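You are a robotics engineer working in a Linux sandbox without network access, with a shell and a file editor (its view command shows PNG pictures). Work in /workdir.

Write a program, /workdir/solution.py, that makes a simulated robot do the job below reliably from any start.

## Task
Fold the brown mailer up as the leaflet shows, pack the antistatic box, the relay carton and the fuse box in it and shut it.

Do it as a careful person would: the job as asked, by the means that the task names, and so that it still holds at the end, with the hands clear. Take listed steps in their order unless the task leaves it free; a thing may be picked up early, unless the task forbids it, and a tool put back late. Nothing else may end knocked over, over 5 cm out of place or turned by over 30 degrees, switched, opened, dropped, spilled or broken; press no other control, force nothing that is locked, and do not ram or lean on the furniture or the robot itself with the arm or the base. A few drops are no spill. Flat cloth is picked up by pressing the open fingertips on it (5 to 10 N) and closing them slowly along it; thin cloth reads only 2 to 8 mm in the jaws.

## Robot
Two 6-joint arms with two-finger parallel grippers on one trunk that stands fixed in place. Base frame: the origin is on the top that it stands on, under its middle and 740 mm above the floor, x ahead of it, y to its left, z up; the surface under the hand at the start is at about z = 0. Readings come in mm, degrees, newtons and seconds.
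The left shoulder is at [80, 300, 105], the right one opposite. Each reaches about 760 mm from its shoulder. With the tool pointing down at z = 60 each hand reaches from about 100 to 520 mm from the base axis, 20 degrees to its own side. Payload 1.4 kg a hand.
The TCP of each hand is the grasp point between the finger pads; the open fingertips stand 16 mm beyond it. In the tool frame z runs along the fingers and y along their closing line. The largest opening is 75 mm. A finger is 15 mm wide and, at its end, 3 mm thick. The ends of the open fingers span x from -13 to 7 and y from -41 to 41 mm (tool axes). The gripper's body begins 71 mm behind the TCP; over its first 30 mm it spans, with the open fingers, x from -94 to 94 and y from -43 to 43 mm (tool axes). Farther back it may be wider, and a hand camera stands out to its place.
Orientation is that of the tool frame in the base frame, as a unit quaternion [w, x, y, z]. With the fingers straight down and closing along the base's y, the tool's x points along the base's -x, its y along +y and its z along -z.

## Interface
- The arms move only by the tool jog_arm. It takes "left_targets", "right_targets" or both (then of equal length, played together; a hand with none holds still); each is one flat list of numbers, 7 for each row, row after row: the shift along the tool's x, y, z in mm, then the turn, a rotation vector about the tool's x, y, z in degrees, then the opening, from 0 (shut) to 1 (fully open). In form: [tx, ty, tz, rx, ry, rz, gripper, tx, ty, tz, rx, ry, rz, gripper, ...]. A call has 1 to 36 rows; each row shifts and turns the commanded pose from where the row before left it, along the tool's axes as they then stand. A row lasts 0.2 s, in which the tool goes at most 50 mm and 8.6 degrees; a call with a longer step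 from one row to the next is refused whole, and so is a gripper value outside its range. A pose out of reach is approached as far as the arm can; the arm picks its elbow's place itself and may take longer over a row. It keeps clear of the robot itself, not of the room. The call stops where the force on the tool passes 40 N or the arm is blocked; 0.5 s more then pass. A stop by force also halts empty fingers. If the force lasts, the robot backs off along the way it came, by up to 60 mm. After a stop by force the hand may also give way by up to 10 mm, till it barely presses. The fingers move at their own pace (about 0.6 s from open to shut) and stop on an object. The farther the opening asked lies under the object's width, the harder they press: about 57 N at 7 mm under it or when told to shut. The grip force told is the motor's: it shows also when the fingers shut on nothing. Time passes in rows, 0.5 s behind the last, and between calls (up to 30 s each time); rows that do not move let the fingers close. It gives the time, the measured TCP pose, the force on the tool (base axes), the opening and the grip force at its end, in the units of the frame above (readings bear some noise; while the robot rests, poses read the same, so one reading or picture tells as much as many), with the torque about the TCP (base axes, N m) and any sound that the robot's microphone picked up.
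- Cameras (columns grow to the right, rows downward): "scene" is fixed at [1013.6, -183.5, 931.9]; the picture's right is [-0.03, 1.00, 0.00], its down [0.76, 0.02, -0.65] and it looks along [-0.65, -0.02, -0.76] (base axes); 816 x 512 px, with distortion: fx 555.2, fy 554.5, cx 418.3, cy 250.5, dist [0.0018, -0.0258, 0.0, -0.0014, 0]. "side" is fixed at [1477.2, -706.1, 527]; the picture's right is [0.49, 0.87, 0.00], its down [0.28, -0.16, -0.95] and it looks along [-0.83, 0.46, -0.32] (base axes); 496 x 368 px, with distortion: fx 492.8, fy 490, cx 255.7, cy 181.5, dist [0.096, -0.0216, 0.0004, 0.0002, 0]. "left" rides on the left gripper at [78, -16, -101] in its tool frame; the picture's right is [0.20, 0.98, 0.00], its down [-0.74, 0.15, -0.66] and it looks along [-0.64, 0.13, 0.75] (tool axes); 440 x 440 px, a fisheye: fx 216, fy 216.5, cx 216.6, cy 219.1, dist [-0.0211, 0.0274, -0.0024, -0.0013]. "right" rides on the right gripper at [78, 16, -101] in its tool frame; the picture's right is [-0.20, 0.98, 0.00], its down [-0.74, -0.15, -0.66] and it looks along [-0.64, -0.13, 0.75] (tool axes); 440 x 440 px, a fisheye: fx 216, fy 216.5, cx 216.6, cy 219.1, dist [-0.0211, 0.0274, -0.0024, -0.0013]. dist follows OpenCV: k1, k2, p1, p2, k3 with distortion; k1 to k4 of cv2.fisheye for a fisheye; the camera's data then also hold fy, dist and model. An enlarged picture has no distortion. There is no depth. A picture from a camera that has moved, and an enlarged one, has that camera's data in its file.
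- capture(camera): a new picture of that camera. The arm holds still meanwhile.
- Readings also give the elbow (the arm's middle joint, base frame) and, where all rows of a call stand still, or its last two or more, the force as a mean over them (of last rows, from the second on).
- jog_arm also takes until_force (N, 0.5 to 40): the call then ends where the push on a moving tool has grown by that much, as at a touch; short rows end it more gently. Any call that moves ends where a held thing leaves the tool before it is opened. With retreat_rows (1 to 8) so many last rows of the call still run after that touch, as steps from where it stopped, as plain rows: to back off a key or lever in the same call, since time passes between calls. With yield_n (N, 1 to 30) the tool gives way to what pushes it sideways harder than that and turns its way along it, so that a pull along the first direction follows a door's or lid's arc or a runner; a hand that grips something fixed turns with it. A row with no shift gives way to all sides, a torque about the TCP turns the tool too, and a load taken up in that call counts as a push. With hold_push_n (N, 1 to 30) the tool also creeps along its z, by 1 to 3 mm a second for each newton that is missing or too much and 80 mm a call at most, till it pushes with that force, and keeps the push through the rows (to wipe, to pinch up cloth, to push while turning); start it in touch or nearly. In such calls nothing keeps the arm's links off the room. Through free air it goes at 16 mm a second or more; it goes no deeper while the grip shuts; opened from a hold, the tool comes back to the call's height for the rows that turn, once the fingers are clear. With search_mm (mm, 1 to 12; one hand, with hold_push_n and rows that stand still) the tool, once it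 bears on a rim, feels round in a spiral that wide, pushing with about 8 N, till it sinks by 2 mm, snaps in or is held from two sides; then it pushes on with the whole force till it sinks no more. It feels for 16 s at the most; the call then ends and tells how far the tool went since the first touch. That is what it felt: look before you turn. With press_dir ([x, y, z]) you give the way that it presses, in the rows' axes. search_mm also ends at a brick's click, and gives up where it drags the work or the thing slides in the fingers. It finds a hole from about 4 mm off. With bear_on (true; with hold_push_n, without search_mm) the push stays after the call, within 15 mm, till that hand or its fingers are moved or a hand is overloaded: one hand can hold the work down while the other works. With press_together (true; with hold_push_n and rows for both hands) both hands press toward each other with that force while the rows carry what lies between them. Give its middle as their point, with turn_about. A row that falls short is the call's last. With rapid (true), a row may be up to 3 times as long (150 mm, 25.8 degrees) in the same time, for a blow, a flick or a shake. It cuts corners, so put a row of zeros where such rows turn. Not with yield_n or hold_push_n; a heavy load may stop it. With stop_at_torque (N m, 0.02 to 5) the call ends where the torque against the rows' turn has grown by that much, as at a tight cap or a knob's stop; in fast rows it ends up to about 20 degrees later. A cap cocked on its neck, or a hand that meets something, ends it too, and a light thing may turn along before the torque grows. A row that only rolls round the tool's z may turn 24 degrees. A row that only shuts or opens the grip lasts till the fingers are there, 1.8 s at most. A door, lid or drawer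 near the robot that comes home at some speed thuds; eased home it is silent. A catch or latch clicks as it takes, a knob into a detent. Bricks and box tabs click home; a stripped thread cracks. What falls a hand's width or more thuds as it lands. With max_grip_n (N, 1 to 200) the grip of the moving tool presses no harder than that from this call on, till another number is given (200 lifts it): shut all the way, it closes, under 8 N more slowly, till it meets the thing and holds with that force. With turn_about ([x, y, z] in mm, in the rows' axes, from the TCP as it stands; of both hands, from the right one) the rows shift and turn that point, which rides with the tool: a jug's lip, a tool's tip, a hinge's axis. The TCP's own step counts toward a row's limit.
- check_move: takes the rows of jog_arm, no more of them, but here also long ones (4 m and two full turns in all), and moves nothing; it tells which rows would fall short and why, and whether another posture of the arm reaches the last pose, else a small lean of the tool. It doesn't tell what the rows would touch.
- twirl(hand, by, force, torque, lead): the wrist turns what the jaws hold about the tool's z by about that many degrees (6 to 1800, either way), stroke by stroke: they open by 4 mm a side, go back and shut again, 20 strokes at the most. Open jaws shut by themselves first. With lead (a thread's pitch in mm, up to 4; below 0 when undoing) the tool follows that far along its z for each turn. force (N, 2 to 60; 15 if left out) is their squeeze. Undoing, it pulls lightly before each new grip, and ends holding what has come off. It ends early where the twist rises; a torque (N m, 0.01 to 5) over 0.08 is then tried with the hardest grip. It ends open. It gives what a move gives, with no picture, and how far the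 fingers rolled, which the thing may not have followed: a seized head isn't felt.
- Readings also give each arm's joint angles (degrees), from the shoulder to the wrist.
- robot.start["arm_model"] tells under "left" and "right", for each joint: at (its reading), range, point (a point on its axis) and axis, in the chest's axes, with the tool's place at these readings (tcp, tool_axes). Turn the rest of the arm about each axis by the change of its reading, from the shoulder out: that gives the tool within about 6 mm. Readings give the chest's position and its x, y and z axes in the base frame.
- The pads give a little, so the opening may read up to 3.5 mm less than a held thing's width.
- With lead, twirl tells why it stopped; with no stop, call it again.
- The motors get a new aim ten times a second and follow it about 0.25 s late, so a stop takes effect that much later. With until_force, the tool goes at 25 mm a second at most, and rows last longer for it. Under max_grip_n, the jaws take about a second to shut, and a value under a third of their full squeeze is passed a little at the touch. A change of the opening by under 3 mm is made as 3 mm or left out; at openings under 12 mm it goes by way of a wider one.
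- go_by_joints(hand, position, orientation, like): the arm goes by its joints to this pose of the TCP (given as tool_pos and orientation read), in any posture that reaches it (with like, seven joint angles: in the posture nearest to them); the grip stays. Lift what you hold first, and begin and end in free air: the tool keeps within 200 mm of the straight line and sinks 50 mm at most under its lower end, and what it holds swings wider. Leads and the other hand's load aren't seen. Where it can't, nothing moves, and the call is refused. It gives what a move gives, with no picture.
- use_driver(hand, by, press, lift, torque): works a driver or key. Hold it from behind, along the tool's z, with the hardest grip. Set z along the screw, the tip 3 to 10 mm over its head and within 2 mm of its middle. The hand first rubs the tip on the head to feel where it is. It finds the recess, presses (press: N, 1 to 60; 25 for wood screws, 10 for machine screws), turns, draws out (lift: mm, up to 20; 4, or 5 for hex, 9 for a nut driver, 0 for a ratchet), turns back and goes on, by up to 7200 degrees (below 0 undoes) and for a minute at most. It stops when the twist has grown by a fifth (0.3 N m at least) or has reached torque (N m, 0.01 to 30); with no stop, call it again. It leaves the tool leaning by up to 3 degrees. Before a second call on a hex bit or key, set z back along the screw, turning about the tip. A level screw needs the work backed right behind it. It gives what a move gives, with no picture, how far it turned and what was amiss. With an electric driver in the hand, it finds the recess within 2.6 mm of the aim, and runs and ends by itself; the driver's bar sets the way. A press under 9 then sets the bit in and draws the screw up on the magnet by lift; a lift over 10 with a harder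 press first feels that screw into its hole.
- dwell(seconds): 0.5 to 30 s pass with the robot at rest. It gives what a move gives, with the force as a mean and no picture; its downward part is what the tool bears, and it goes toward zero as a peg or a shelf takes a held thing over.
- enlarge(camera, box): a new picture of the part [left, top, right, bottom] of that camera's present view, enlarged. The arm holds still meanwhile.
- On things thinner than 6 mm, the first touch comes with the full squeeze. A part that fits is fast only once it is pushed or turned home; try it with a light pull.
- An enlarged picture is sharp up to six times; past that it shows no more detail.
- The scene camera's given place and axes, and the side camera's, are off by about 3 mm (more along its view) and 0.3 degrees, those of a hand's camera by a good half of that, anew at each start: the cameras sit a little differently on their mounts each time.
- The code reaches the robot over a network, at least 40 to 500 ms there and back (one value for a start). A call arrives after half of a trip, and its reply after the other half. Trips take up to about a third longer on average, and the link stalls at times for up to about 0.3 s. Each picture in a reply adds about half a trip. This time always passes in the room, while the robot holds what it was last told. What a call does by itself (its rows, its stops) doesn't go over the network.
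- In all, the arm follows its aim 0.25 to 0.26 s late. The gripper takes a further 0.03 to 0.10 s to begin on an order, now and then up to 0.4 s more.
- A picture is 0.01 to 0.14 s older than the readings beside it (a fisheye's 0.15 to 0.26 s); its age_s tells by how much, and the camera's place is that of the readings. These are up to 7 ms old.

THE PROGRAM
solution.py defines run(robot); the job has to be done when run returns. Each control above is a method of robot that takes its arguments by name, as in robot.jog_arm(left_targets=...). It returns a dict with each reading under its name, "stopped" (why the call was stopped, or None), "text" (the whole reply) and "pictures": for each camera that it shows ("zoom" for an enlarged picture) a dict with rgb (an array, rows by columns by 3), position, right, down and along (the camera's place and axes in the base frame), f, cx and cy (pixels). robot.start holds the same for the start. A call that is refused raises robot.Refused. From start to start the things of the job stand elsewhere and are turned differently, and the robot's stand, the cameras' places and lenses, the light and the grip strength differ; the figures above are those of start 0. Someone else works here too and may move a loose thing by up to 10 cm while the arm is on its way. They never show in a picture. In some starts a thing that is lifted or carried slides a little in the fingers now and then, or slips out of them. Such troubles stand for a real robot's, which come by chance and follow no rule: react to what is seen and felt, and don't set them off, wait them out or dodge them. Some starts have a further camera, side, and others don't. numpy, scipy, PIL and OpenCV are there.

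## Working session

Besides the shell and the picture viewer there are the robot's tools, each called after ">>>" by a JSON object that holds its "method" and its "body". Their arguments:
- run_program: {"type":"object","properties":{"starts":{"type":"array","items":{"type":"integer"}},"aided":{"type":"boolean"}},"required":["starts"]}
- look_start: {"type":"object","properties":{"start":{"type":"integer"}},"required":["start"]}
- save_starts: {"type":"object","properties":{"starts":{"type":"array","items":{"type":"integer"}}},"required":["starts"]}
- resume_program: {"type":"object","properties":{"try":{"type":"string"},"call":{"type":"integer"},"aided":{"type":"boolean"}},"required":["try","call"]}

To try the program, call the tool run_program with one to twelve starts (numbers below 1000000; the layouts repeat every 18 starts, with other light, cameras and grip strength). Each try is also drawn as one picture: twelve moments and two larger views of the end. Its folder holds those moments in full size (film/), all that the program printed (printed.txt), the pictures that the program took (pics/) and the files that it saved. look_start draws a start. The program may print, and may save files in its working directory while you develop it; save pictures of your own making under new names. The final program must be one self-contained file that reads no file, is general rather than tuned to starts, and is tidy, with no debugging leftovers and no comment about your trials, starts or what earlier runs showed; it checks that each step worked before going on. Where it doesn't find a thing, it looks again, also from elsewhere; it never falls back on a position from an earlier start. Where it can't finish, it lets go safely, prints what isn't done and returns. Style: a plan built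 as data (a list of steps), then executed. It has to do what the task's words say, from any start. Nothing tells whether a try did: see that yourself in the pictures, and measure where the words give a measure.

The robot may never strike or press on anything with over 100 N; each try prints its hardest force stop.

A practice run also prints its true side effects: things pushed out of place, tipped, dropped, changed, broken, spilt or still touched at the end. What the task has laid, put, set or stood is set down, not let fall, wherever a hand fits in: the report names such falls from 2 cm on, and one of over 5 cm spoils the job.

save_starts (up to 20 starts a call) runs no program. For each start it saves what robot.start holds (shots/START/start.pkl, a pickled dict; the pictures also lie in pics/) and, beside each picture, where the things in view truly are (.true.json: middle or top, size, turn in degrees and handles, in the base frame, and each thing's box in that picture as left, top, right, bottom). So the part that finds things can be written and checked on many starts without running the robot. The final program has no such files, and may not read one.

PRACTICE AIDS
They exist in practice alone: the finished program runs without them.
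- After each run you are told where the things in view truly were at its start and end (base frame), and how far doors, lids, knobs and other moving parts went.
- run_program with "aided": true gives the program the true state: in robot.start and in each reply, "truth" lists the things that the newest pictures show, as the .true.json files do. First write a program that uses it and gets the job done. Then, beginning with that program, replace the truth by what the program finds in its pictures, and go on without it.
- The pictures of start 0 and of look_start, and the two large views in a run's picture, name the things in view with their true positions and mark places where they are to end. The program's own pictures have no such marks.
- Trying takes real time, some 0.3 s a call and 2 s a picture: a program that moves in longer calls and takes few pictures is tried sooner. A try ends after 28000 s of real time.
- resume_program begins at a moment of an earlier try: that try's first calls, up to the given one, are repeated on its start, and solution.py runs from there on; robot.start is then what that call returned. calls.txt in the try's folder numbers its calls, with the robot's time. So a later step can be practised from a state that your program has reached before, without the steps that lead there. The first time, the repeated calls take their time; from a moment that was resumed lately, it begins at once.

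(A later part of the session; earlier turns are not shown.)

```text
truly, parts that move: brown mailer right front ear turns from 90 (shut) to 0 (open) degrees: -0 at the start, -0 to 0.3 on the way, 0.3 at the end; brown mailer front wall turns from 90 (shut) to 0 (open) degrees: 0 at the start, 0 to 11.5 on the way, 6.2 at the end; brown mailer right outer wall turns from 90 (shut) to 0 (open) degrees: 0 at the start, -1.9 to 3.2 on the way, 0.6 at the end; brown mailer right wall top turns from 90 (shut) to 0 (open) degrees: 0 at the start, 0 to 12.4 on the way, 0.4 at the end; brown mailer right inner wall turns from 90 (shut) to 0 (open) degrees: 0 at the start, 0 to 1.3 on the way, 0.3 at the end; brown mailer right back ear turns from 90 (shut) to 0 (open) degrees: 0 at the start, -74.6 to 1.4 on the way, -38.5 at the end; brown mailer back wall turns from 90 (shut) to 0 (open) degrees: -0 at the start, -0.7 to 84.6 on the way, 81.2 at the end; brown mailer left front ear turns from 90 (shut) to 0 (open) degrees: -0 at the start, -0 to 0.1 on the way, 0.1 at the end

start 21: the program ran to its end; ended at 415 s after 245 calls; force stops 0; side effects: none; picture: runs/065_start21/film.png
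truly, at the start (base frame, mm): brown mailer middle [266.0, 218.0, 2.0], turned 19.0 degrees; antistatic box middle [388.0, -221.0, 9.0], turned 47.0 degrees; brown mailer inside top [264.0, 222.0, 3.0], turned 19.0 degrees; relay carton middle [248.0, -111.0, 9.0], turned -56.0 degrees; fuse box middle [347.0, -53.0, 9.0], turned -115.0 degrees; brown mailer right outer wall middle [400.0, 265.0, 2.0], turned to 0.0 degrees (shut 90.0, open 0.0); brown mailer right wall top middle [435.0, 278.0, 2.0], turned to 0.0 degrees (shut 90.0, open 0.0); brown mailer right inner wall middle [470.0, 290.0, 2.0], turned to 0.0 degrees (shut 90.0, open 0.0); brown mailer right back ear middle [360.0, 356.0, 2.0], turned to 0.0 degrees (shut 90.0, open 0.0); brown mailer right front ear middle [426.0, 169.0, 2.0], turned to -0.0 degrees (shut 90.0, open 0.0); brown mailer back wall middle [232.0, 313.0, 2.0], turned to -0.0 degrees (shut 90.0, open 0.0); brown mailer right lid wing middle [314.0, 448.0, 2.0], turned to 0.0 degrees (shut 90.0, open 0.0); brown mailer front wall middle [299.0, 123.0, 2.0], turned to 0.0 degrees (shut 90.0, open 0.0); brown mailer lid middle [199.0, 406.0, 2.0], turned to 0.0 degrees (shut 90.0, open 0.0); brown mailer left back ear middle [105.0, 267.0, 2.0], turned to 0.0 degrees (shut 90.0, open 0.0); brown mailer left outer wall middle [131.0, 171.0, 2.0], turned to 0.0 degrees (shut 90.0, open 0.0)
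truly, at the end (base frame, mm): brown mailer middle [300.0, 34.0, 2.0], turned 86.0 degrees; antistatic box middle [259.0, -330.0, 9.0], turned -16.0 degrees; brown mailer inside top [296.0, 35.0, 3.0], turned 86.0 degrees; relay carton middle [362.0, -340.0, 9.0], turned 28.0 degrees; fuse box middle [272.0, -265.0, 9.0], turned 150.0 degrees; brown mailer right lid wing middle [202.0, 164.0, 127.0], turned to 0.2 degrees (shut 90.0, open 0.0); brown mailer left lid wing middle [188.0, -81.0, 129.0], turned to 7.0 degrees (shut 90.0, open 0.0); brown mailer left inner wall middle [286.0, -182.0, 2.0], turned to -0.1 degrees (shut 90.0, open 0.0); brown mailer right inner wall middle [315.0, 250.0, 2.0], turned to 0.4 degrees (shut 90.0, open 0.0); brown mailer left wall top middle [288.0, -145.0, 2.0], turned to 0.3 degrees (shut 90.0, open 0.0); brown mailer right wall top middle [313.0, 214.0, 2.0], turned to 0.4 degrees (shut 90.0, open 0.0); brown mailer right outer wall middle [310.0, 176.0, 2.0], turned to 0.0 degrees (shut 90.0, open 0.0); brown mailer left outer wall middle [291.0, -108.0, 2.0], turned to 0.0 degrees (shut 90.0, open 0.0); brown mailer right back ear middle [220.0, 169.0, 31.0], turned to -37.2 degrees (shut 90.0, open 0.0); brown mailer left back ear middle [203.0, -88.0, 31.0], turned to -36.9 degrees (shut 90.0, open 0.0); brown mailer right front ear middle [409.0, 162.0, 2.0], turned to 1.0 degrees (shut 90.0, open 0.0)
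truly, parts that move: brown mailer right outer wall turns from 90 (shut) to 0 (open) degrees: 0 at the start, -1.8 to 1.5 on the way, 0 at the end; brown mailer right wall top turns from 90 (shut) to 0 (open) degrees: 0 at the start, 0 to 12.4 on the way, 0.4 at the end; brown mailer right inner wall turns from 90 (shut) to 0 (open) degrees: 0 at the start, 0 to 2.4 on the way, 0.4 at the end; brown mailer right back ear turns from 90 (shut) to 0 (open) degrees: 0 at the start, -75.3 to 0.9 on the way, -37.2 at the end; brown mailer right front ear turns from 90 (shut) to 0 (open) degrees: -0 at the start, -0 to 1.5 on the way, 1 at the end; brown mailer back wall turns from 90 (shut) to 0 (open) degrees: -0 at the start, -0.1 to 82.9 on the way, 82.1 at the end; brown mailer right lid wing turns from 90 (shut) to 0 (open) degrees: 0 at the start, 0 to 0.2 on the way, 0.2 at the end; brown mailer front wall turns from 90 (shut) to 0 (open) degrees: 0 at the start, 0 to 0.1 on the way, 0 at the end

start 22: the program ran to its end; ended at 707 s after 416 calls; force stops 2, the hardest at 42 N; side effects: none; picture: runs/065_start22/film.png
truly, at the start (base frame, mm): brown mailer middle [147.0, 81.0, 2.0], turned 132.0 degrees; antistatic box middle [575.0, -264.0, 9.0], turned 94.0 degrees; brown mailer inside top [144.0, 79.0, 3.0], turned 132.0 degrees; relay carton middle [347.0, -322.0, 9.0], turned 53.0 degrees; fuse box middle [495.0, -134.0, 9.0], turned -19.0 degrees; brown mailer front wall middle [222.0, 148.0, 2.0], turned to 0.0 degrees (shut 90.0, open 0.0); brown mailer left inner wall middle [291.0, -81.0, 2.0], turned to 0.0 degrees (shut 90.0, open 0.0); brown mailer left front ear middle [311.0, 46.0, 2.0], turned to -0.0 degrees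 (shut 90.0, open 0.0); brown mailer right front ear middle [131.0, 248.0, 2.0], turned to -0.0 degrees (shut 90.0, open 0.0); brown mailer left wall top middle [266.0, -53.0, 2.0], turned to 0.0 degrees (shut 90.0, open 0.0); brown mailer left outer wall middle [241.0, -25.0, 2.0], turned to 0.0 degrees (shut 90.0, open 0.0); brown mailer left back ear middle [162.0, -85.0, 2.0], turned to 0.0 degrees (shut 90.0, open 0.0); brown mailer left lid wing middle [78.0, -143.0, 2.0], turned to 0.0 degrees (shut 90.0, open 0.0); brown mailer right outer wall middle [52.0, 188.0, 2.0], turned to 0.0 degrees (shut 90.0, open 0.0); brown mailer right wall top middle [27.0, 216.0, 2.0], turned to 0.0 degrees (shut 90.0, open 0.0); brown mailer right inner wall middle [3.0, 244.0, 2.0], turned to 0.0 degrees (shut 90.0, open 0.0)
truly, at the end (base frame, mm): brown mailer middle [348.0, -57.0, 2.0], turned 87.0 degrees; antistatic box middle [322.0, -476.0, 9.0], turned 135.0 degrees; brown mailer inside top [344.0, -56.0, 3.0], turned 87.0 degrees; relay carton middle [274.0, -550.0, 9.0], turned -14.0 degrees; fuse box middle [208.0, -477.0, 9.0], turned -1.0 degrees; brown mailer right wall top middle [357.0, 96.0, 57.0], turned to 33.7 degrees (shut 90.0, open 0.0); brown mailer right inner wall middle [356.0, 66.0, 74.0], turned to 72.8 degrees (shut 90.0, open 0.0); brown mailer right lid wing middle [254.0, 72.0, 129.0], turned to 6.8 degrees (shut 90.0, open 0.0); brown mailer left lid wing middle [236.0, -173.0, 128.0], turned to 0.1 degrees (shut 90.0, open 0.0); brown mailer left front ear middle [417.0, -195.0, 33.0], turned to -14.7 degrees (shut 90.0, open 0.0); brown mailer right outer wall middle [356.0, 74.0, 28.0], turned to 49.6 degrees (shut 90.0, open 0.0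); brown mailer left inner wall middle [335.0, -273.0, 2.0], turned to 0.1 degrees (shut 90.0, open 0.0); brown mailer right front ear middle [395.0, 49.0, 37.0], turned to 82.6 degrees (shut 90.0, open 0.0); brown mailer left wall top middle [337.0, -236.0, 2.0], turned to 0.5 degrees (shut 90.0, open 0.0); brown mailer right back ear middle [314.0, 51.0, 38.0], turned to 89.2 degrees (shut 90.0, open 0.0); brown mailer left outer wall middle [339.0, -199.0, 2.0], turned to 0.1 degrees (shut 90.0, open 0.0)
truly, parts that move: brown mailer front wall turns from 90 (shut) to 0 (open) degrees: 0 at the start, 0 to 148.8 on the way, 84.7 at the end; brown mailer left inner wall turns from 90 (shut) to 0 (open) degrees: 0 at the start, 0 to 1.1 on the way, 0.1 at the end; brown mailer left front ear turns from 90 (shut) to 0 (open) degrees: -0 at the start, -33.9 to 2.4 on the way, -14.7 at the end; brown mailer right front ear turns from 90 (shut) to 0 (open) degrees: -0 at the start, -33.9 to 159.1 on the way, 82.6 at the end; brown mailer left wall top turns from 90 (shut) to 0 (open) degrees: 0 at the start, -0.1 to 11.9 on the way, 0.5 at the end; brown mailer left outer wall turns from 90 (shut) to 0 (open) degrees: 0 at the start, -1 to 2.5 on the way, 0.1 at the end; brown mailer left back ear turns from 90 (shut) to 0 (open) degrees: 0 at the start, -75.3 to 1.1 on the way, -34.7 at the end; brown mailer left lid wing turns from 90 (shut) to 0 (open) degrees: 0 at the start, 0 to 0.1 on the way, 0.1 at the end

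start 23: the program ran to its end; ended at 753 s after 418 calls; force stops 2, the hardest at 42 N; side effects: none; picture: runs/065_start23/film.png
truly, at the start (base frame, mm): brown mailer middle [239.0, -148.0, 2.0], turned 167.0 degrees; antistatic box middle [491.0, -236.0, 11.0], turned -125.0 degrees; brown mailer inside top [238.0, -152.0, 3.0], turned 167.0 degrees; relay carton middle [601.0, -319.0, 9.0], turned 104.0 degrees; fuse box middle [456.0, -353.0, 9.0], turned -32.0 degrees; brown mailer left back ear middle [349.0, -274.0, 2.0], turned to 0.0 degrees (shut 90.0, open 0.0); brown mailer left wall top middle [415.0, -187.0, 2.0], turned to -0.0 degrees (shut 90.0, open 0.0); brown mailer left inner wall middle [451.0, -195.0, 2.0], turned to -0.0 degrees (shut 90.0, open 0.0); brown mailer left lid wing middle [315.0, -370.0, 2.0], turned to 0.0 degrees (shut 90.0, open 0.0); brown mailer left outer wall middle [378.0, -179.0, 2.0], turned to -0.0 degrees (shut 90.0, open 0.0); brown mailer back wall middle [217.0, -246.0, 2.0], turned to 0.0 degrees (shut 90.0, open 0.0); brown mailer lid middle [195.0, -342.0, 2.0], turned to -0.0 degrees (shut 90.0, open 0.0); brown mailer left front ear middle [393.0, -81.0, 2.0], turned to -0.0 degrees (shut 90.0, open 0.0); brown mailer tuck flap middle [174.0, -435.0, 2.0], turned to -0.0 degrees (shut 90.0, open 0.0); brown mailer front wall middle [261.0, -50.0, 2.0], turned to -0.0 degrees (shut 90.0, open 0.0); brown mailer right back ear middle [86.0, -215.0, 2.0], turned to 0.0 degrees (shut 90.0, open 0.0)
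truly, at the end (base frame, mm): brown mailer middle [349.0, -65.0, 2.0], turned 88.0 degrees; antistatic box middle [275.0, -555.0, 9.0], turned 165.0 degrees; brown mailer inside top [345.0, -65.0, 3.0], turned 88.0 degrees; relay carton middle [353.0, -637.0, 9.0], turned -165.0 degrees; fuse box middle [318.0, -485.0, 9.0], turned 1.0 degrees; brown mailer right wall top middle [355.0, 86.0, 58.0], turned to 34.0 degrees (shut 90.0, open 0.0); brown mailer right inner wall middle [354.0, 55.0, 74.0], turned to 72.3 degrees (shut 90.0, open 0.0); brown mailer right lid wing middle [255.0, 62.0, 131.0], turned to 7.1 degrees (shut 90.0, open 0.0); brown mailer left lid wing middle [242.0, -183.0, 129.0], turned to 0.1 degrees (shut 90.0, open 0.0); brown mailer right outer wall middle [354.0, 65.0, 28.0], turned to 51.7 degrees (shut 90.0, open 0.0); brown mailer left front ear middle [418.0, -202.0, 34.0], turned to -12.1 degrees (shut 90.0, open 0.0); brown mailer right front ear middle [393.0, 42.0, 37.0], turned to 83.3 degrees (shut 90.0, open 0.0); brown mailer left inner wall middle [339.0, -281.0, 2.0], turned to 0.1 degrees (shut 90.0, open 0.0); brown mailer left wall top middle [341.0, -244.0, 2.0], turned to 0.1 degrees (shut 90.0, open 0.0); brown mailer right back ear middle [313.0, 42.0, 37.0], turned to 89.2 degrees (shut 90.0, open 0.0); brown mailer left outer wall middle [342.0, -207.0, 2.0], turned to 0.4 degrees (shut 90.0, open 0.0)
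truly, parts that move: brown mailer left back ear turns from 90 (shut) to 0 (open) degrees: 0 at the start, -72.8 to 1.4 on the way, -32.2 at the end; brown mailer left wall top turns from 90 (shut) to 0 (open) degrees: -0 at the start, -0.2 to 11.5 on the way, 0.1 at the end; brown mailer left inner wall turns from 90 (shut) to 0 (open) degrees: -0 at the start, -0 to 4 on the way, 0.1 at the end; brown mailer left lid wing turns from 90 (shut) to 0 (open) degrees: 0 at the start, 0 to 0.1 on the way, 0.1 at the end; brown mailer left outer wall turns from 90 (shut) to 0 (open) degrees: -0 at the start, -3 to 2.7 on the way, 0.4 at the end; brown mailer back wall turns from 90 (shut) to 0 (open) degrees: 0 at the start, -0.1 to 87.3 on the way, 83.6 at the end; brown mailer lid turns from 90 (shut) to 0 (open) degrees: -0 at the start, -44.4 to 14.7 on the way, -18.2 at the end; brown mailer left front ear turns from 90 (shut) to 0 (open) degrees: -0 at the start, -28.7 to 2.4 on the way, -12.1 at the end

start 24: the program ran to its end; ended at 1372 s after 742 calls; force stops 3, the hardest at 44 N; side effects: none; picture: runs/065_start24/film.png
truly, at the start (base frame, mm): brown mailer middle [278.0, 157.0, 2.0], turned 114.0 degrees; antistatic box middle [199.0, -180.0, 9.0], turned -79.0 degrees; brown mailer inside top [274.0, 156.0, 3.0], turned 114.0 degrees; relay carton middle [355.0, -259.0, 9.0], turned 39.0 degrees; fuse box middle [290.0, -140.0, 9.0], turned 115.0 degrees; brown mailer right front ear middle [315.0, 321.0, 2.0], turned to -0.0 degrees (shut 90.0, open 0.0); brown mailer front wall middle [370.0, 198.0, 2.0], turned to 0.0 degrees (shut 90.0, open 0.0); brown mailer right outer wall middle [221.0, 288.0, 2.0],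 turned to 0.0 degrees (shut 90.0, open 0.0); brown mailer right wall top middle [206.0, 322.0, 2.0], turned to 0.0 degrees (shut 90.0, open 0.0); brown mailer right inner wall middle [191.0, 356.0, 2.0], turned to 0.0 degrees (shut 90.0, open 0.0); brown mailer left front ear middle [423.0, 73.0, 2.0], turned to -0.0 degrees (shut 90.0, open 0.0); brown mailer left inner wall middle [364.0, -41.0, 2.0], turned to 0.0 degrees (shut 90.0, open 0.0); brown mailer right back ear middle [133.0, 242.0, 2.0], turned to 0.0 degrees (shut 90.0, open 0.0); brown mailer left outer wall middle [335.0, 27.0, 2.0], turned to 0.0 degrees (shut 90.0, open 0.0); brown mailer back wall middle [185.0, 117.0, 2.0], turned to -0.0 degrees (shut 90.0, open 0.0); brown mailer left wall top middle [349.0, -7.0, 2.0], turned to 0.0 degrees (shut 90.0, open 0.0)
truly, at the end (base frame, mm): brown mailer middle [209.0, -219.0, 2.0], turned 68.0 degrees; antistatic box middle [172.0, -234.0, 12.0], turned -113.0 degrees; brown mailer inside top [205.0, -217.0, 3.0], turned 68.0 degrees; relay carton middle [258.0, -178.0, 12.0], turned 74.0 degrees; fuse box middle [230.0, -277.0, 12.0], turned -107.0 degrees; brown mailer left lid wing middle [177.0, -310.0, 85.0], turned to 91.1 degrees (shut 90.0, open 0.0); brown mailer left wall top middle [170.0, -317.0, 70.0], turned to 88.4 degrees (shut 90.0, open 0.0); brown mailer tuck flap middle [274.0, -245.0, 131.0], turned to 55.8 degrees (shut 90.0, open 0.0); brown mailer left front ear middle [204.0, -330.0, 34.0], turned to 89.6 degrees (shut 90.0, open 0.0); brown mailer left outer wall middle [169.0, -320.0, 36.0], turned to 89.6 degrees (shut 90.0, open 0.0); brown mailer left inner wall middle [171.0, -313.0, 36.0], turned to 91.0 degrees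 (shut 90.0, open 0.0); brown mailer lid middle [198.0, -215.0, 106.0], turned to 55.0 degrees (shut 90.0, open 0.0); brown mailer left back ear middle [137.0, -303.0, 34.0], turned to 89.6 degrees (shut 90.0, open 0.0); brown mailer front wall middle [270.0, -243.0, 35.0], turned to 90.7 degrees (shut 90.0, open 0.0); brown mailer right lid wing middle [248.0, -130.0, 85.0], turned to 89.9 degrees (shut 90.0, open 0.0); brown mailer right wall top middle [247.0, -121.0, 69.0], turned to 93.9 degrees (shut 90.0, open 0.0)
truly, parts that move: brown mailer right front ear turns from 90 (shut) to 0 (open) degrees: -0 at the start, -73.5 to 152.3 on the way, 89.6 at the end; brown mailer front wall turns from 90 (shut) to 0 (open) degrees: 0 at the start, 0 to 160 on the way, 90.7 at the end; brown mailer right outer wall turns from 90 (shut) to 0 (open) degrees: 0 at the start, -1.3 to 90.4 on the way, 89.6 at the end; brown mailer right wall top turns from 90 (shut) to 0 (open) degrees: 0 at the start, -1.3 to 99.2 on the way, 93.9 at the end; brown mailer right inner wall turns from 90 (shut) to 0 (open) degrees: 0 at the start, 0 to 115.7 on the way, 85.5 at the end; brown mailer left front ear turns from 90 (shut) to 0 (open) degrees: -0 at the start, -73.5 to 151.9 on the way, 89.6 at the end; brown mailer left inner wall turns from 90 (shut) to 0 (open) degrees: 0 at the start, -0.3 to 116.3 on the way, 91 at the end; brown mailer right back ear turns from 90 (shut) to 0 (open) degrees: 0 at the start, -75.2 to 163.7 on the way, 89.6 at the end

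start 25: the program ran to its end; ended at 396 s after 199 calls; force stops 0; side effects: none; picture: runs/065_start25/film.png
truly, at the start (base frame, mm): brown mailer middle [257.0, 270.0, 2.0], turned 100.0 degrees; antistatic box middle [412.0, -245.0, 9.0], turned -63.0 degrees; brown mailer inside top [253.0, 269.0, 3.0], turned 100.0 degrees; relay carton middle [153.0, 25.0, 9.0], turned 96.0 degrees; fuse box middle [302.0, -254.0, 9.0], turned 50.0 degrees; brown mailer front wall middle [355.0, 288.0, 2.0], turned to 0.0 degrees (shut 90.0, open 0.0); brown mailer right front ear middle [330.0, 420.0, 2.0], turned to -0.0 degrees (shut 90.0, open 0.0); brown mailer left front ear middle [378.0, 155.0, 2.0], turned to -0.0 degrees (shut 90.0, open 0.0); brown mailer right outer wall middle [231.0, 410.0, 2.0], turned to 0.0 degrees (shut 90.0, open 0.0); brown mailer left outer wall middle [282.0, 130.0, 2.0], turned to 0.0 degrees (shut 90.0, open 0.0); brown mailer right wall top middle [225.0, 447.0, 2.0], turned to 0.0 degrees (shut 90.0, open 0.0); brown mailer left wall top middle [289.0, 93.0, 2.0], turned to 0.0 degrees (shut 90.0, open 0.0); brown mailer back wall middle [158.0, 252.0, 2.0], turned to -0.0 degrees (shut 90.0, open 0.0); brown mailer right inner wall middle [218.0, 483.0, 2.0], turned to 0.0 degrees (shut 90.0, open 0.0); brown mailer left inner wall middle [295.0, 57.0, 2.0], turned to 0.0 degrees (shut 90.0, open 0.0); brown mailer right back ear middle [135.0, 385.0, 2.0], turned to 0.0 degrees (shut 90.0, open 0.0)
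truly, at the end (base frame, mm): brown mailer middle [308.0, 30.0, 2.0], turned 87.0 degrees; antistatic box middle [281.0, -330.0, 9.0], turned 16.0 degrees; brown mailer inside top [304.0, 30.0, 3.0], turned 87.0 degrees; relay carton middle [392.0, -338.0, 9.0], turned -16.0 degrees; fuse box middle [253.0, -264.0, 9.0], turned 59.0 degrees; brown mailer left lid wing middle [197.0, -86.0, 129.0], turned to 6.4 degrees (shut 90.0, open 0.0); brown mailer right lid wing middle [208.0, 158.0, 127.0], turned to 0.1 degrees (shut 90.0, open 0.0); brown mailer left inner wall middle [296.0, -186.0, 2.0], turned to 0.3 degrees (shut 90.0, open 0.0); brown mailer right inner wall middle [320.0, 246.0, 2.0], turned to 0.3 degrees (shut 90.0, open 0.0); brown mailer right wall top middle [318.0, 210.0, 2.0], turned to 0.3 degrees (shut 90.0, open 0.0); brown mailer left wall top middle [298.0, -150.0, 2.0], turned to 0.3 degrees (shut 90.0, open 0.0); brown mailer right outer wall middle [316.0, 172.0, 2.0], turned to 0.0 degrees (shut 90.0, open 0.0); brown mailer left outer wall middle [300.0, -112.0, 2.0], turned to 0.0 degrees (shut 90.0, open 0.0); brown mailer left back ear middle [211.0, -93.0, 31.0], turned to -38.8 degrees (shut 90.0, open 0.0); brown mailer right back ear middle [226.0, 163.0, 31.0], turned to -38.8 degrees (shut 90.0, open 0.0); brown mailer right front ear middle [414.0, 159.0, 2.0], turned to 0.9 degrees (shut 90.0, open 0.0)
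truly, parts that move: brown mailer front wall turns from 90 (shut) to 0 (open) degrees: 0 at the start, 0 to 0.2 on the way, 0 at the end; brown mailer right front ear turns from 90 (shut) to 0 (open) degrees: -0 at the start, -0 to 1.5 on the way, 0.9 at the end; brown mailer left front ear turns from 90 (shut) to 0 (open) degrees: -0 at the start, -0 to 1 on the way, 0.7 at the end; brown mailer right outer wall turns from 90 (shut) to 0 (open) degrees: 0 at the start, -1.9 to 1.8 on the way, 0 at the end; brown mailer left outer wall turns from 90 (shut) to 0 (open) degrees: 0 at the start, -0.5 to 0.7 on the way, 0 at the end; brown mailer right wall top turns from 90 (shut) to 0 (open) degrees: 0 at the start, 0 to 7.6 on the way, 0.3 at the end; brown mailer left wall top turns from 90 (shut) to 0 (open) degrees: 0 at the start, -0.5 to 0.3 on the way, 0.3 at the end; brown mailer back wall turns from 90 (shut) to 0 (open) degrees: -0 at the start, -0.1 to 83.1 on the way, 82.4 at the end

start 26: the program ran to its end; ended at 356 s after 203 calls; force stops 1, the hardest at 40 N; side effects: none; picture: runs/065_start26/film.png
truly, at the start (base frame, mm): brown mailer middle [223.0, 63.0, 2.0], turned 151.0 degrees; antistatic box middle [576.0, -244.0, 9.0], turned 97.0 degrees; brown mailer inside top [221.0, 60.0, 3.0], turned 151.0 degrees; relay carton middle [347.0, -275.0, 9.0], turned 178.0 degrees; fuse box middle [465.0, -422.0, 9.0], turned 119.0 degrees; brown mailer front wall middle [271.0, 151.0, 2.0], turned to 0.0 degrees (shut 90.0, open 0.0); brown mailer left lid wing middle [233.0, -172.0, 2.0], turned to 0.0 degrees (shut 90.0, open 0.0); brown mailer left front ear middle [389.0, 85.0, 2.0], turned to -0.0 degrees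 (shut 90.0, open 0.0); brown mailer left back ear middle [293.0, -89.0, 2.0], turned to 0.0 degrees (shut 90.0, open 0.0); brown mailer right front ear middle [153.0, 215.0, 2.0], turned to -0.0 degrees (shut 90.0, open 0.0); brown mailer left inner wall middle [412.0, -42.0, 2.0], turned to 0.0 degrees (shut 90.0, open 0.0); brown mailer left wall top middle [380.0, -24.0, 2.0], turned to 0.0 degrees (shut 90.0, open 0.0); brown mailer left outer wall middle [347.0, -6.0, 2.0], turned to 0.0 degrees (shut 90.0, open 0.0); brown mailer lid middle [126.0, -112.0, 2.0], turned to -0.0 degrees (shut 90.0, open 0.0); brown mailer tuck flap middle [80.0, -195.0, 2.0], turned to -0.0 degrees (shut 90.0, open 0.0); brown mailer right outer wall middle [98.0, 132.0, 2.0], turned to 0.0 degrees (shut 90.0, open 0.0)
truly, at the end (base frame, mm): brown mailer middle [306.0, -34.0, 2.0], turned 93.0 degrees; antistatic box middle [204.0, -467.0, 9.0], turned 76.0 degrees; brown mailer inside top [302.0, -34.0, 3.0], turned 93.0 degrees; relay carton middle [273.0, -541.0, 9.0], turned -179.0 degrees; fuse box middle [465.0, -422.0, 9.0], turned 119.0 degrees; brown mailer left lid wing middle [208.0, -162.0, 128.0], turned to 0.2 degrees (shut 90.0, open 0.0); brown mailer right lid wing middle [196.0, 83.0, 129.0], turned to 5.8 degrees (shut 90.0, open 0.0); brown mailer right inner wall middle [293.0, 183.0, 2.0], turned to -0.1 degrees (shut 90.0, open 0.0); brown mailer left inner wall middle [318.0, -250.0, 2.0], turned to 0.4 degrees (shut 90.0, open 0.0); brown mailer right wall top middle [295.0, 146.0, 2.0], turned to 0.2 degrees (shut 90.0, open 0.0); brown mailer left wall top middle [316.0, -213.0, 2.0], turned to 0.4 degrees (shut 90.0, open 0.0); brown mailer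 right outer wall middle [297.0, 109.0, 2.0], turned to 0.0 degrees (shut 90.0, open 0.0); brown mailer left outer wall middle [314.0, -176.0, 2.0], turned to 0.0 degrees (shut 90.0, open 0.0); brown mailer left back ear middle [224.0, -168.0, 31.0], turned to -36.4 degrees (shut 90.0, open 0.0); brown mailer right back ear middle [210.0, 90.0, 31.0], turned to -36.3 degrees (shut 90.0, open 0.0); brown mailer right front ear middle [397.0, 107.0, 2.0], turned to 0.5 degrees (shut 90.0, open 0.0)
truly, parts that move: brown mailer front wall turns from 90 (shut) to 0 (open) degrees: 0 at the start, 0 to 11.4 on the way, 0 at the end; brown mailer left lid wing turns from 90 (shut) to 0 (open) degrees: 0 at the start, 0 to 0.2 on the way, 0.2 at the end; brown mailer left front ear turns from 90 (shut) to 0 (open) degrees: -0 at the start, -0 to 1.4 on the way, 1.1 at the end; brown mailer left back ear turns from 90 (shut) to 0 (open) degrees: 0 at the start, -75.5 to 0.6 on the way, -36.4 at the end; brown mailer right front ear turns from 90 (shut) to 0 (open) degrees: -0 at the start, -0 to 0.6 on the way, 0.5 at the end; brown mailer left inner wall turns from 90 (shut) to 0 (open) degrees: 0 at the start, 0 to 3.8 on the way, 0.4 at the end; brown mailer left wall top turns from 90 (shut) to 0 (open) degrees: 0 at the start, 0 to 11.2 on the way, 0.4 at the end; brown mailer left outer wall turns from 90 (shut) to 0 (open) degrees: 0 at the start, -2.8 to 1.5 on the way, 0 at the end

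start 27: the program ran to its end; ended at 641 s after 379 calls; force stops 3, the hardest at 44 N; side effects: none; picture: runs/065_start27/film.png
truly, at the start (base frame, mm): brown mailer middle [282.0, 44.0, 2.0], turned 131.0 degrees; antistatic box middle [542.0, -207.0, 9.0], turned -95.0 degrees; brown mailer inside top [279.0, 42.0, 3.0], turned 131.0 degrees; relay carton middle [662.0, -416.0, 9.0], turned 52.0 degrees; fuse box middle [406.0, -393.0, 9.0], turned 75.0 degrees; brown mailer right front ear middle [269.0, 211.0, 2.0], turned to -0.0 degrees (shut 90.0, open 0.0); brown mailer left inner wall middle [424.0, -120.0, 2.0], turned to 0.0 degrees (shut 90.0, open 0.0); brown mailer front wall middle [358.0, 110.0, 2.0], turned to 0.0 degrees (shut 90.0, open 0.0); brown mailer left back ear middle [296.0, -123.0, 2.0], turned to 0.0 degrees (shut 90.0, open 0.0); brown mailer left wall top middle [400.0, -92.0, 2.0], turned to 0.0 degrees (shut 90.0, open 0.0); brown mailer left lid wing middle [211.0, -180.0, 2.0], turned to 0.0 degrees (shut 90.0, open 0.0); brown mailer left outer wall middle [376.0, -64.0, 2.0], turned to 0.0 degrees (shut 90.0, open 0.0); brown mailer right outer wall middle [189.0, 152.0, 2.0], turned to 0.0 degrees (shut 90.0, open 0.0); brown mailer right wall top middle [165.0, 180.0, 2.0], turned to 0.0 degrees (shut 90.0, open 0.0); brown mailer right inner wall middle [141.0, 208.0, 2.0], turned to 0.0 degrees (shut 90.0, open 0.0); brown mailer left front ear middle [446.0, 7.0, 2.0], turned to -0.0 degrees (shut 90.0, open 0.0)
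truly, at the end (base frame, mm): brown mailer middle [336.0, -78.0, 2.0], turned 84.0 degrees; antistatic box middle [278.0, -560.0, 9.0], turned 166.0 degrees; brown mailer inside top [332.0, -77.0, 3.0], turned 84.0 degrees; relay carton middle [662.0, -416.0, 9.0], turned 52.0 degrees; fuse box middle [406.0, -393.0, 9.0], turned 75.0 degrees; brown mailer right inner wall middle [350.0, 64.0, 94.0], turned to 16.8 degrees (shut 90.0, open 0.0); brown mailer right wall top middle [351.0, 72.0, 58.0], turned to 35.7 degrees (shut 90.0, open 0.0); brown mailer left lid wing middle [214.0, -189.0, 127.0], turned to 0.2 degrees (shut 90.0, open 0.0); brown mailer right lid wing middle [241.0, 55.0, 128.0], turned to 5.7 degrees (shut 90.0, open 0.0); brown mailer left inner wall middle [314.0, -293.0, 3.0], turned to 0.1 degrees (shut 90.0, open 0.0); brown mailer left front ear middle [400.0, -219.0, 33.0], turned to -12.2 degrees (shut 90.0, open 0.0); brown mailer right outer wall middle [349.0, 51.0, 28.0], turned to 51.6 degrees (shut 90.0, open 0.0); brown mailer left wall top middle [318.0, -257.0, 2.0], turned to 0.4 degrees (shut 90.0, open 0.0); brown mailer right front ear middle [389.0, 26.0, 39.0], turned to 83.4 degrees (shut 90.0, open 0.0); brown mailer left outer wall middle [321.0, -220.0, 2.0], turned to 0.2 degrees (shut 90.0, open 0.0); brown mailer right back ear middle [303.0, 32.0, 39.0], turned to 87.9 degrees (shut 90.0, open 0.0)
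truly, parts that move: brown mailer right front ear turns from 90 (shut) to 0 (open) degrees: -0 at the start, -28.8 to 162.5 on the way, 83.4 at the end; brown mailer left inner wall turns from 90 (shut) to 0 (open) degrees: 0 at the start, 0 to 4.1 on the way, 0.1 at the end; brown mailer front wall turns from 90 (shut) to 0 (open) degrees: 0 at the start, 0 to 147.5 on the way, 80.1 at the end; brown mailer left back ear turns from 90 (shut) to 0 (open) degrees: 0 at the start, -71.4 to 0.8 on the way, -29.8 at the end; brown mailer left wall top turns from 90 (shut) to 0 (open) degrees: 0 at the start, -0.2 to 11.8 on the way, 0.4 at the end; brown mailer left lid wing turns from 90 (shut) to 0 (open) degrees: 0 at the start, 0 to 0.3 on the way, 0.2 at the end; brown mailer left outer wall turns from 90 (shut) to 0 (open) degrees: 0 at the start, -3.3 to 2.6 on the way, 0.2 at the end; brown mailer right outer wall turns from 90 (shut) to 0 (open) degrees: 0 at the start, 0 to 96.9 on the way, 51.6 at the end

start 28: the program ran to its end; ended at 848 s after 476 calls; force stops 3, the hardest at 43 N; side effects: none; picture: runs/065_start28/film.png
truly, at the start (base frame, mm): brown mailer middle [416.0, 293.0, 2.0], turned 112.0 degrees; antistatic box middle [242.0, -125.0, 9.0], turned -152.0 degrees; brown mailer inside top [412.0, 292.0, 3.0], turned 112.0 degrees; relay carton middle [389.0, -13.0, 9.0], turned 56.0 degrees; fuse box middle [422.0, -124.0, 9.0], turned -157.0 degrees; brown mailer back wall middle [323.0, 256.0, 2.0], turned to -0.0 degrees (shut 90.0, open 0.0); brown mailer front wall middle [509.0, 330.0, 2.0], turned to 0.0 degrees (shut 90.0, open 0.0); brown mailer right outer wall middle [364.0, 425.0, 2.0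], turned to 0.0 degrees (shut 90.0, open 0.0); brown mailer right back ear middle [274.0, 382.0, 2.0], turned to 0.0 degrees (shut 90.0, open 0.0); brown mailer left outer wall middle [469.0, 161.0, 2.0], turned to 0.0 degrees (shut 90.0, open 0.0); brown mailer left back ear middle [374.0, 131.0, 2.0], turned to 0.0 degrees (shut 90.0, open 0.0); brown mailer right front ear middle [459.0, 455.0, 2.0], turned to -0.0 degrees (shut 90.0, open 0.0); brown mailer right wall top middle [350.0, 460.0, 2.0], turned to 0.0 degrees (shut 90.0, open 0.0); brown mailer lid middle [231.0, 220.0, 2.0], turned to -0.0 degrees (shut 90.0, open 0.0); brown mailer left front ear middle [558.0, 204.0, 2.0], turned to -0.0 degrees (shut 90.0, open 0.0); brown mailer left wall top middle [482.0, 126.0, 2.0], turned to 0.0 degrees (shut 90.0, open 0.0)
truly, at the end (base frame, mm): brown mailer middle [331.0, 100.0, 2.0], turned 105.0 degrees; antistatic box middle [279.0, -312.0, 9.0], turned 166.0 degrees; brown mailer inside top [327.0, 99.0, 3.0], turned 105.0 degrees; relay carton middle [394.0, -321.0, 9.0], turned -15.0 degrees; fuse box middle [433.0, -262.0, 9.0], turned 150.0 degrees; brown mailer left wall top middle [371.0, -48.0, 57.0], turned to 30.9 degrees (shut 90.0, open 0.0); brown mailer left inner wall middle [363.0, -20.0, 76.0], turned to 72.0 degrees (shut 90.0, open 0.0); brown mailer right lid wing middle [196.0, 190.0, 127.0], turned to 0.0 degrees (shut 90.0, open 0.0); brown mailer left lid wing middle [262.0, -46.0, 128.0], turned to 5.1 degrees (shut 90.0, open 0.0); brown mailer right front ear middle [370.0, 249.0, 33.0], turned to -11.0 degrees (shut 90.0, open 0.0); brown mailer right inner wall middle [275.0, 309.0, 2.0], turned to 0.4 degrees (shut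 90.0, open 0.0); brown mailer right wall top middle [284.0, 273.0, 2.0], turned to 0.5 degrees (shut 90.0, open 0.0); brown mailer left outer wall middle [365.0, -26.0, 28.0], turned to 49.6 degrees (shut 90.0, open 0.0); brown mailer right outer wall middle [294.0, 237.0, 2.0], turned to -0.0 degrees (shut 90.0, open 0.0); brown mailer left front ear middle [399.0, 6.0, 38.0], turned to 84.4 degrees (shut 90.0, open 0.0); brown mailer left back ear middle [319.0, -14.0, 38.0], turned to 87.2 degrees (shut 90.0, open 0.0)
truly, parts that move: brown mailer back wall turns from 90 (shut) to 0 (open) degrees: -0 at the start, -0.6 to 88.6 on the way, 82.8 at the end; brown mailer front wall turns from 90 (shut) to 0 (open) degrees: 0 at the start, 0 to 147.1 on the way, 82.8 at the end; brown mailer right outer wall turns from 90 (shut) to 0 (open) degrees: 0 at the start, -1.2 to 2.6 on the way, -0 at the end; brown mailer right back ear turns from 90 (shut) to 0 (open) degrees: 0 at the start, -73.9 to 1.4 on the way, -31.2 at the end; brown mailer left outer wall turns from 90 (shut) to 0 (open) degrees: 0 at the start, -0.2 to 94.9 on the way, 49.6 at the end; brown mailer left back ear turns from 90 (shut) to 0 (open) degrees: 0 at the start, -73.9 to 172 on the way, 87.2 at the end; brown mailer right front ear turns from 90 (shut) to 0 (open) degrees: -0 at the start, -27.9 to 2.6 on the way, -11 at the end; brown mailer right wall top turns from 90 (shut) to 0 (open) degrees: 0 at the start, 0 to 12.3 on the way, 0.5 at the end

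start 29: the program ran to its end; ended at 406 s after 227 calls; force stops 1, the hardest at 40 N; side effects: none; picture: runs/065_start29/film.png
truly, at the start (base frame, mm): brown mailer middle [226.0, 36.0, 2.0], turned 128.0 degrees; antistatic box middle [261.0, -257.0, 9.0], turned -96.0 degrees; brown mailer inside top [223.0, 33.0, 3.0], turned 128.0 degrees; relay carton middle [509.0, -117.0, 9.0], turned -80.0 degrees; fuse box middle [600.0, -184.0, 9.0], turned -46.0 degrees; brown mailer left inner wall middle [360.0, -135.0, 2.0], turned to 0.0 degrees (shut 90.0, open 0.0); brown mailer right front ear middle [221.0, 203.0, 2.0], turned to -0.0 degrees (shut 90.0, open 0.0); brown mailer left wall top middle [337.0, -106.0, 2.0], turned to 0.0 degrees (shut 90.0, open 0.0); brown mailer front wall middle [305.0, 98.0, 2.0], turned to 0.0 degrees (shut 90.0, open 0.0); brown mailer left back ear middle [231.0, -132.0, 2.0], turned to 0.0 degrees (shut 90.0, open 0.0); brown mailer left outer wall middle [314.0, -76.0, 2.0], turned to 0.0 degrees (shut 90.0, open 0.0); brown mailer left lid wing middle [144.0, -184.0, 2.0], turned to 0.0 degrees (shut 90.0, open 0.0); brown mailer left front ear middle [388.0, -9.0, 2.0], turned to -0.0 degrees (shut 90.0, open 0.0); brown mailer right outer wall middle [139.0, 148.0, 2.0], turned to 0.0 degrees (shut 90.0, open 0.0); brown mailer right wall top middle [115.0, 178.0, 2.0], turned to 0.0 degrees (shut 90.0, open 0.0); brown mailer right inner wall middle [93.0, 207.0, 2.0], turned to 0.0 degrees (shut 90.0, open 0.0)
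truly, at the end (base frame, mm): brown mailer middle [311.0, -31.0, 2.0], turned 93.0 degrees; antistatic box middle [281.0, -554.0, 9.0], turned 0.0 degrees; brown mailer inside top [307.0, -31.0, 3.0], turned 93.0 degrees; relay carton middle [200.0, -470.0, 9.0], turned -180.0 degrees; fuse box middle [291.0, -479.0, 9.0], turned 0.0 degrees; brown mailer right lid wing middle [205.0, 86.0, 131.0], turned to 7.2 degrees (shut 90.0, open 0.0); brown mailer left lid wing middle [216.0, -159.0, 130.0], turned to 0.3 degrees (shut 90.0, open 0.0); brown mailer left inner wall middle [323.0, -247.0, 2.0], turned to 0.3 degrees (shut 90.0, open 0.0); brown mailer left wall top middle [321.0, -211.0, 2.0], turned to 0.4 degrees (shut 90.0, open 0.0); brown mailer right inner wall middle [299.0, 185.0, 2.0], turned to -0.1 degrees (shut 90.0, open 0.0); brown mailer right wall top middle [301.0, 148.0, 2.0], turned to 0.2 degrees (shut 90.0, open 0.0); brown mailer left outer wall middle [319.0, -173.0, 2.0], turned to 0.0 degrees (shut 90.0, open 0.0); brown mailer right outer wall middle [303.0, 111.0, 2.0], turned to 0.0 degrees (shut 90.0, open 0.0); brown mailer left back ear middle [230.0, -165.0, 31.0], turned to -35.1 degrees (shut 90.0, open 0.0); brown mailer left front ear middle [417.0, -160.0, 3.0], turned to 1.1 degrees (shut 90.0, open 0.0); brown mailer right back ear middle [215.0, 93.0, 31.0], turned to -35.2 degrees (shut 90.0, open 0.0)
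truly, parts that move: brown mailer left inner wall turns from 90 (shut) to 0 (open) degrees: 0 at the start, 0 to 2.4 on the way, 0.3 at the end; brown mailer right front ear turns from 90 (shut) to 0 (open) degrees: -0 at the start, -0 to 0.4 on the way, 0.3 at the end; brown mailer left wall top turns from 90 (shut) to 0 (open) degrees: 0 at the start, -0.1 to 13 on the way, 0.4 at the end; brown mailer front wall turns from 90 (shut) to 0 (open) degrees: 0 at the start, 0 to 11.5 on the way, 1 at the end; brown mailer left back ear turns from 90 (shut) to 0 (open) degrees: 0 at the start, -72.5 to 0.8 on the way, -35.1 at the end; brown mailer left outer wall turns from 90 (shut) to 0 (open) degrees: 0 at the start, -6 to 1.3 on the way, 0 at the end; brown mailer left lid wing turns from 90 (shut) to 0 (open) degrees: 0 at the start, 0 to 0.3 on the way, 0.3 at the end; brown mailer left front ear turns from 90 (shut) to 0 (open) degrees: -0 at the start, -0 to 1.3 on the way, 1.1 at the end
```

```bash
cd /workdir; for d in runs/065_start*; do echo "$d $(grep -c '^ look' $d/out.txt) $(grep '^#' $d/out.txt | tail -1) | $(tail -1 $d/out.txt | cut -c1-100)"; done
```

```text
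runs/065_start18 14 #12 roll a side wall over and lock it c230 t=469 | FAILED roll a side wall over and lock it
runs/065_start19 25 #16 roll a side wall over and lock it c477 t=892 | FAILED roll a side wall over and lock it
runs/065_start20 10 #6 pry up the front wall c187 t=389 | FAILED pry up the front wall
runs/065_start21 10 #6 pry up the front wall c204 t=340 | FAILED pry up the front wall
runs/065_start22 14 #12 roll a side wall over and lock it c280 t=492 | FAILED roll a side wall over and lock it
runs/065_start23 15 #12 roll a side wall over and lock it c276 t=519 | FAILED roll a side wall over and lock it
runs/065_start24 30 #23 shut the lid c590 t=1116 | FAILED roll a side wall over and lock it
runs/065_start25 8 #6 pry up the front wall c160 t=313 | FAILED pry up the front wall
runs/065_start26 8 #6 pry up the front wall c153 t=266 | FAILED pry up the front wall
runs/065_start27 16 #12 roll a side wall over and lock it c267 t=472 | FAILED roll a side wall over and lock it
runs/065_start28 19 #12 roll a side wall over and lock it c280 t=533 | FAILED roll a side wall over and lock it
runs/065_start29 8 #6 pry up the front wall c178 t=316 | FAILED pry up the front wall
```

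```bash
cd /workdir; for s in 20 21 25 26 29 18 19 22; do echo "== $s"; awk '/^#5/{p=1} /^#7/{p=0} p' runs/065_start$s/out.txt | grep -v ' \. slide\|pry 10\|^#' | cut -c1-150 | head -$([ $s = 20 -o $s = 21 ] && echo 14 || echo 6); done
```

```text
== 20
 look12 0.89 t=364 M=(298,32,87) moved(-1.1,-5.2,-2.3) err(-0.2,-1.0,-0.4)
 look13 0.90 t=389 M=(293,32,89) moved(-0.5,-2.7,-1.3) err(-0.4,-2.0,-0.3)
   . pry down c192 l(57,-111,1) e(-3,-4,0) o74.2 g0 F57.3,-147.9,-0.6/56.8,-73.8,2.9  (-0.6,2.0,0.3)
   . pry shut c193 l(57,-110,1) e(-3,-3,0) o61.9 g9 F57.2,-141.4,-0.5/56.9,-79.6,2.6  (0.5,-1.9,-0.7)
   . pry 35 c195 l(57,-102,18) e(-0,3,-3) o52.6 g0 F56.5,-123.8,32.9/56.5,-79.9,3.9  (0.5,-2.9,-0.7)
 look14 0.90 t=424 M=(299,32,88) moved(0.6,-5.6,-0.9) err(0.1,-2.6,-0.2) F=-1[0]
   . pry down c207 l(57,-109,1) e(-3,-2,0) o74.3 g0 F57.7,-145.7,-0.2/57.2,-71.5,3.1  (-0.1,2.6,0.2)
   . pry shut c208 l(57,-109,1) e(-3,-2,0) o62.4 g10 F57.3,-140.5,-0.1/57.1,-78.2,2.9  (0.0,-1.4,0.2)
   . pry 35 c210 l(57,-101,19) e(-0,3,-2) o52.6 g0 F56.9,-122.5,34.3/56.9,-79.0,4.6 F=5 (0.1,-3.4,0.2)
 look15 0.89 t=460 M=(303,32,87) moved(0.5,-4.8,-0.8) err(0.4,-1.4,-1.0) F=7[6]
   . pry down c222 l(57,-110,2) e(-3,-3,1) o74.6 g0 F56.5,-146.8,-0.4/56.8,-72.4,3.5  (-0.4,1.4,1.0)
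   . pry shut c223 l(57,-110,1) e(-3,-3,0) o70.8 g12 F56.7,-145.2,-0.5/56.8,-74.5,3.2  (-0.3,-0.6,0.0)
   . pry 35 c225 l(57,-100,19) e(0,3,-5) o52.5 g0 F57.4,-122.3,33.7/57.0,-78.5,4.6  (0.9,-4.6,0.0)
 look16 0.86 t=497 M=(309,33,86) moved(1.0,-5.4,-0.6) err(0.1,-0.8,-0.6) F=6[6]
== 21
 look13 0.88 t=322 M=(298,36,87) moved(3.2,-4.9,-2.8) err(-0.5,-2.1,-0.1)
 look14 0.87 t=340 M=(293,34,89) moved(1.6,-2.4,-1.4) err(0.1,-2.0,-0.5)
   . pry down c207 l(58,-107,-3) e(-2,0,-4) o74.5 g0 F58.5,-144.1,-4.8/57.7,-69.7,-0.8  (-0.1,2.0,0.5)
   . pry shut c208 l(58,-112,-4) e(-2,-5,-5) o51.6 g5 F57.8,-137.5,-4.7/57.6,-85.9,-3.0  (1.1,-2.9,-0.5)
   . pry 35 c210 l(56,-104,17) e(-1,3,-2) o50.0 g0 F56.5,-125.0,30.8/55.8,-83.5,3.0  (1.1,-2.9,-0.5)
 look15 0.86 t=364 M=(298,34,88) moved(0.8,-5.2,-0.3) err(-0.2,-2.3,0.2) F=1[0]
   . pry down c220 l(59,-107,-3) e(-1,-0,-4) o74.5 g0 F59.5,-144.3,-4.9/59.0,-69.9,-1.0  (0.2,2.3,-0.2)
   . pry shut c221 l(59,-113,-4) e(-1,-6,-5) o52.7 g3 F58.7,-139.6,-5.0/58.5,-86.9,-3.2  (0.5,-3.7,-0.2)
   . pry 35 c223 l(57,-106,17) e(-1,2,-2) o51.3 g0 F57.2,-127.3,31.5/56.9,-84.8,2.9  (0.5,-3.7,-0.2)
 look16 0.87 t=388 M=(304,35,88) moved(1.2,-6.1,-0.5) err(-0.3,-2.4,-0.4) F=1[0]
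   . pry down c235 l(58,-108,-2) e(-2,-1,-3) o74.5 g0 F58.3,-145.5,-4.2/57.3,-71.1,-0.6 T=0 (0.3,2.4,0.4)
   . pry shut c236 l(57,-113,-3) e(-3,-6,-4) o51.0 g4 F57.7,-138.3,-4.1/57.2,-87.3,-2.4 T=0 (1.7,-3.5,-0.6)
   . pry 35 c238 l(54,-105,17) e(-3,3,-1) o49.7 g0 F54.7,-125.7,30.8/54.0,-84.2,3.4 T=0 (1.7,-3.5,-0.6)
 look17 0.85 t=414 M=(310,36,87) moved(1.2,-5.8,-0.7) err(0.6,-3.2,-0.1) F=1[0]
== 25
 look10 0.87 t=296 M=(297,36,88) moved(3.1,-4.3,-2.0) err(-0.7,-1.0,0.3)
 look11 0.86 t=313 M=(292,33,89) moved(1.1,-1.7,-0.8) err(-0.9,-0.6,0.7)
   . pry down c163 l(59,-106,-6) e(-1,1,-6) o74.4 g0 F59.1,-142.7,-7.6/58.6,-68.4,-3.4  (0.9,0.6,-0.7)
   . pry shut c164 l(58,-110,-6) e(-2,-3,-7) o51.4 g9 F58.4,-136.0,-7.4/58.3,-84.7,-5.3  (1.0,-4.4,-0.7)
   . pry 35 c166 l(56,-101,15) e(-3,4,-4) o49.6 g0 F55.8,-122.0,28.4/55.5,-80.7,1.0  (1.0,-4.4,-0.7)
 look12 0.88 t=340 M=(297,34,89) moved(0.5,-5.5,-0.6) err(-0.5,-1.0,0.1) F=-1[0]
== 26
 look10 0.85 t=266 M=(295,-35,92) moved(-1.3,-1.8,1.3) err(-0.5,-2.0,0.2)
   . pry down c158 r(58,-108,-4) e(-2,-1,-5) o74.5 g0 F58.3,-145.2,-5.7/58.0,-70.8,-2.3  (0.5,2.0,-0.2)
   . pry shut c159 r(57,-109,-4) e(-3,-2,-5) o56.9 g8 F57.5,-137.8,-5.8/57.5,-80.9,-3.2  (0.3,-3.0,0.8)
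  NOTE c160 stopped in row 3 (right hand): the force on the tool passed its limit at 40 N (the readings are from after the stop); the commanded pose i
pry up the front wall: the arm stopped: stopped in row 3 (right hand): the force on the tool passed its limit at 40 N (the readings are from after the
 look11 0.85 t=298 M=(298,-35,92) moved(-0.7,-3.3,0.2) err(-1.1,-2.3,0.4) F=0[0]
== 29
 look10 0.87 t=316 M=(293,-33,92) moved(0.1,-0.2,1.8) err(-1.2,-3.1,0.8)
   . pry down c183 r(60,-108,-2) e(0,-1,-3) o74.5 g0 F60.6,-144.8,-4.2/59.7,-70.4,-0.1  (1.3,3.1,-0.8)
   . pry shut c184 r(60,-112,-3) e(-0,-5,-4) o54.5 g9 F60.1,-138.9,-4.0/59.5,-84.5,-1.6  (1.0,-2.9,0.2)
   . pry 35 c186 r(57,-103,16) e(-2,4,-3) o50.5 g0 F57.6,-123.9,30.4/57.2,-81.7,2.6  (1.0,-2.9,0.2)
 look11 0.85 t=344 M=(299,-34,93) moved(-1.1,-5.7,0.6) err(-2.1,-2.8,0.4) F=0[0]
   . pry down c196 r(58,-107,-3) e(-2,0,-3) o74.5 g0 F58.7,-144.0,-4.7/58.2,-69.6,-0.3 W+=7 T=-1 (2.1,2.8,-0.4)
== 18
 look8 0.84 t=280 M=(294,-32,92) moved(0.3,-0.9,1.8) err(-0.7,0.2,0.3)
   . pry down c142 r(59,-106,-2) e(-1,1,-3) o74.1 g0 F58.7,-143.2,-4.0/58.5,-69.2,-0.3  (0.7,-0.2,-0.3)
   . pry shut c143 r(58,-107,-3) e(-2,-0,-4) o64.2 g11 F57.8,-139.2,-4.1/57.8,-75.0,-1.0  (-0.4,-4.1,0.7)
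   . pry 35 c145 r(58,-99,19) e(0,2,-3) o64.2 g11 F58.0,-125.1,37.6/57.6,-72.1,1.4 F=37 (-0.4,-4.1,0.7)
 look9 0.83 t=310 M=(299,-32,93) moved(0.0,-4.9,0.5) err(0.4,-0.8,-0.2) F=13[12]
== 19
 look10 0.88 t=319 M=(297,34,87) moved(1.4,-4.0,-2.6) err(-0.5,-1.3,-0.5)
 look11 0.89 t=339 M=(292,32,89) moved(0.4,-2.2,-1.2) err(-0.1,-1.7,0.2)
   . pry down c177 l(59,-105,2) e(-1,2,1) o74.4 g0 F59.0,-142.0,-0.2/58.6,-67.7,3.8  (0.1,1.7,-0.2)
   . pry shut c178 l(58,-107,1) e(-2,-0,0) o64.8 g8 F58.4,-139.4,-0.2/58.1,-74.7,2.9  (0.2,-2.3,-0.2)
   . pry 35 c180 l(58,-99,23) e(0,2,0) o64.7 g7 F58.5,-125.7,41.0/58.3,-72.5,4.2 F=37 (0.2,-2.3,-0.2)
 look12 0.88 t=368 M=(297,32,88) moved(-0.3,-4.5,-0.3) err(-0.4,-2.2,-0.1) F=14[12]
== 22
 look12 0.86 t=320 M=(295,-34,92) moved(-1.2,-1.7,1.9) err(0.5,-0.9,0.5)
   . pry down c190 r(60,-107,1) e(-0,-0,-0) o74.6 g0 F60.2,-144.5,-0.9/59.5,-70.0,2.5  (-0.4,0.9,-0.5)
   . pry shut c191 r(60,-110,1) e(-0,-2,-0) o63.4 g12 F60.1,-141.2,-0.8/59.6,-77.8,2.0  (-0.7,-5.1,0.5)
   . pry 35 c193 r(59,-101,23) e(-1,2,0) o63.0 g11 F59.1,-127.7,39.9/58.1,-75.1,5.2 F=36 (-0.7,-5.1,0.5)
 look13 0.82 t=350 M=(301,-34,93) moved(-0.4,-6.7,0.4) err(0.3,-1.6,-0.0) F=12[11]
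```

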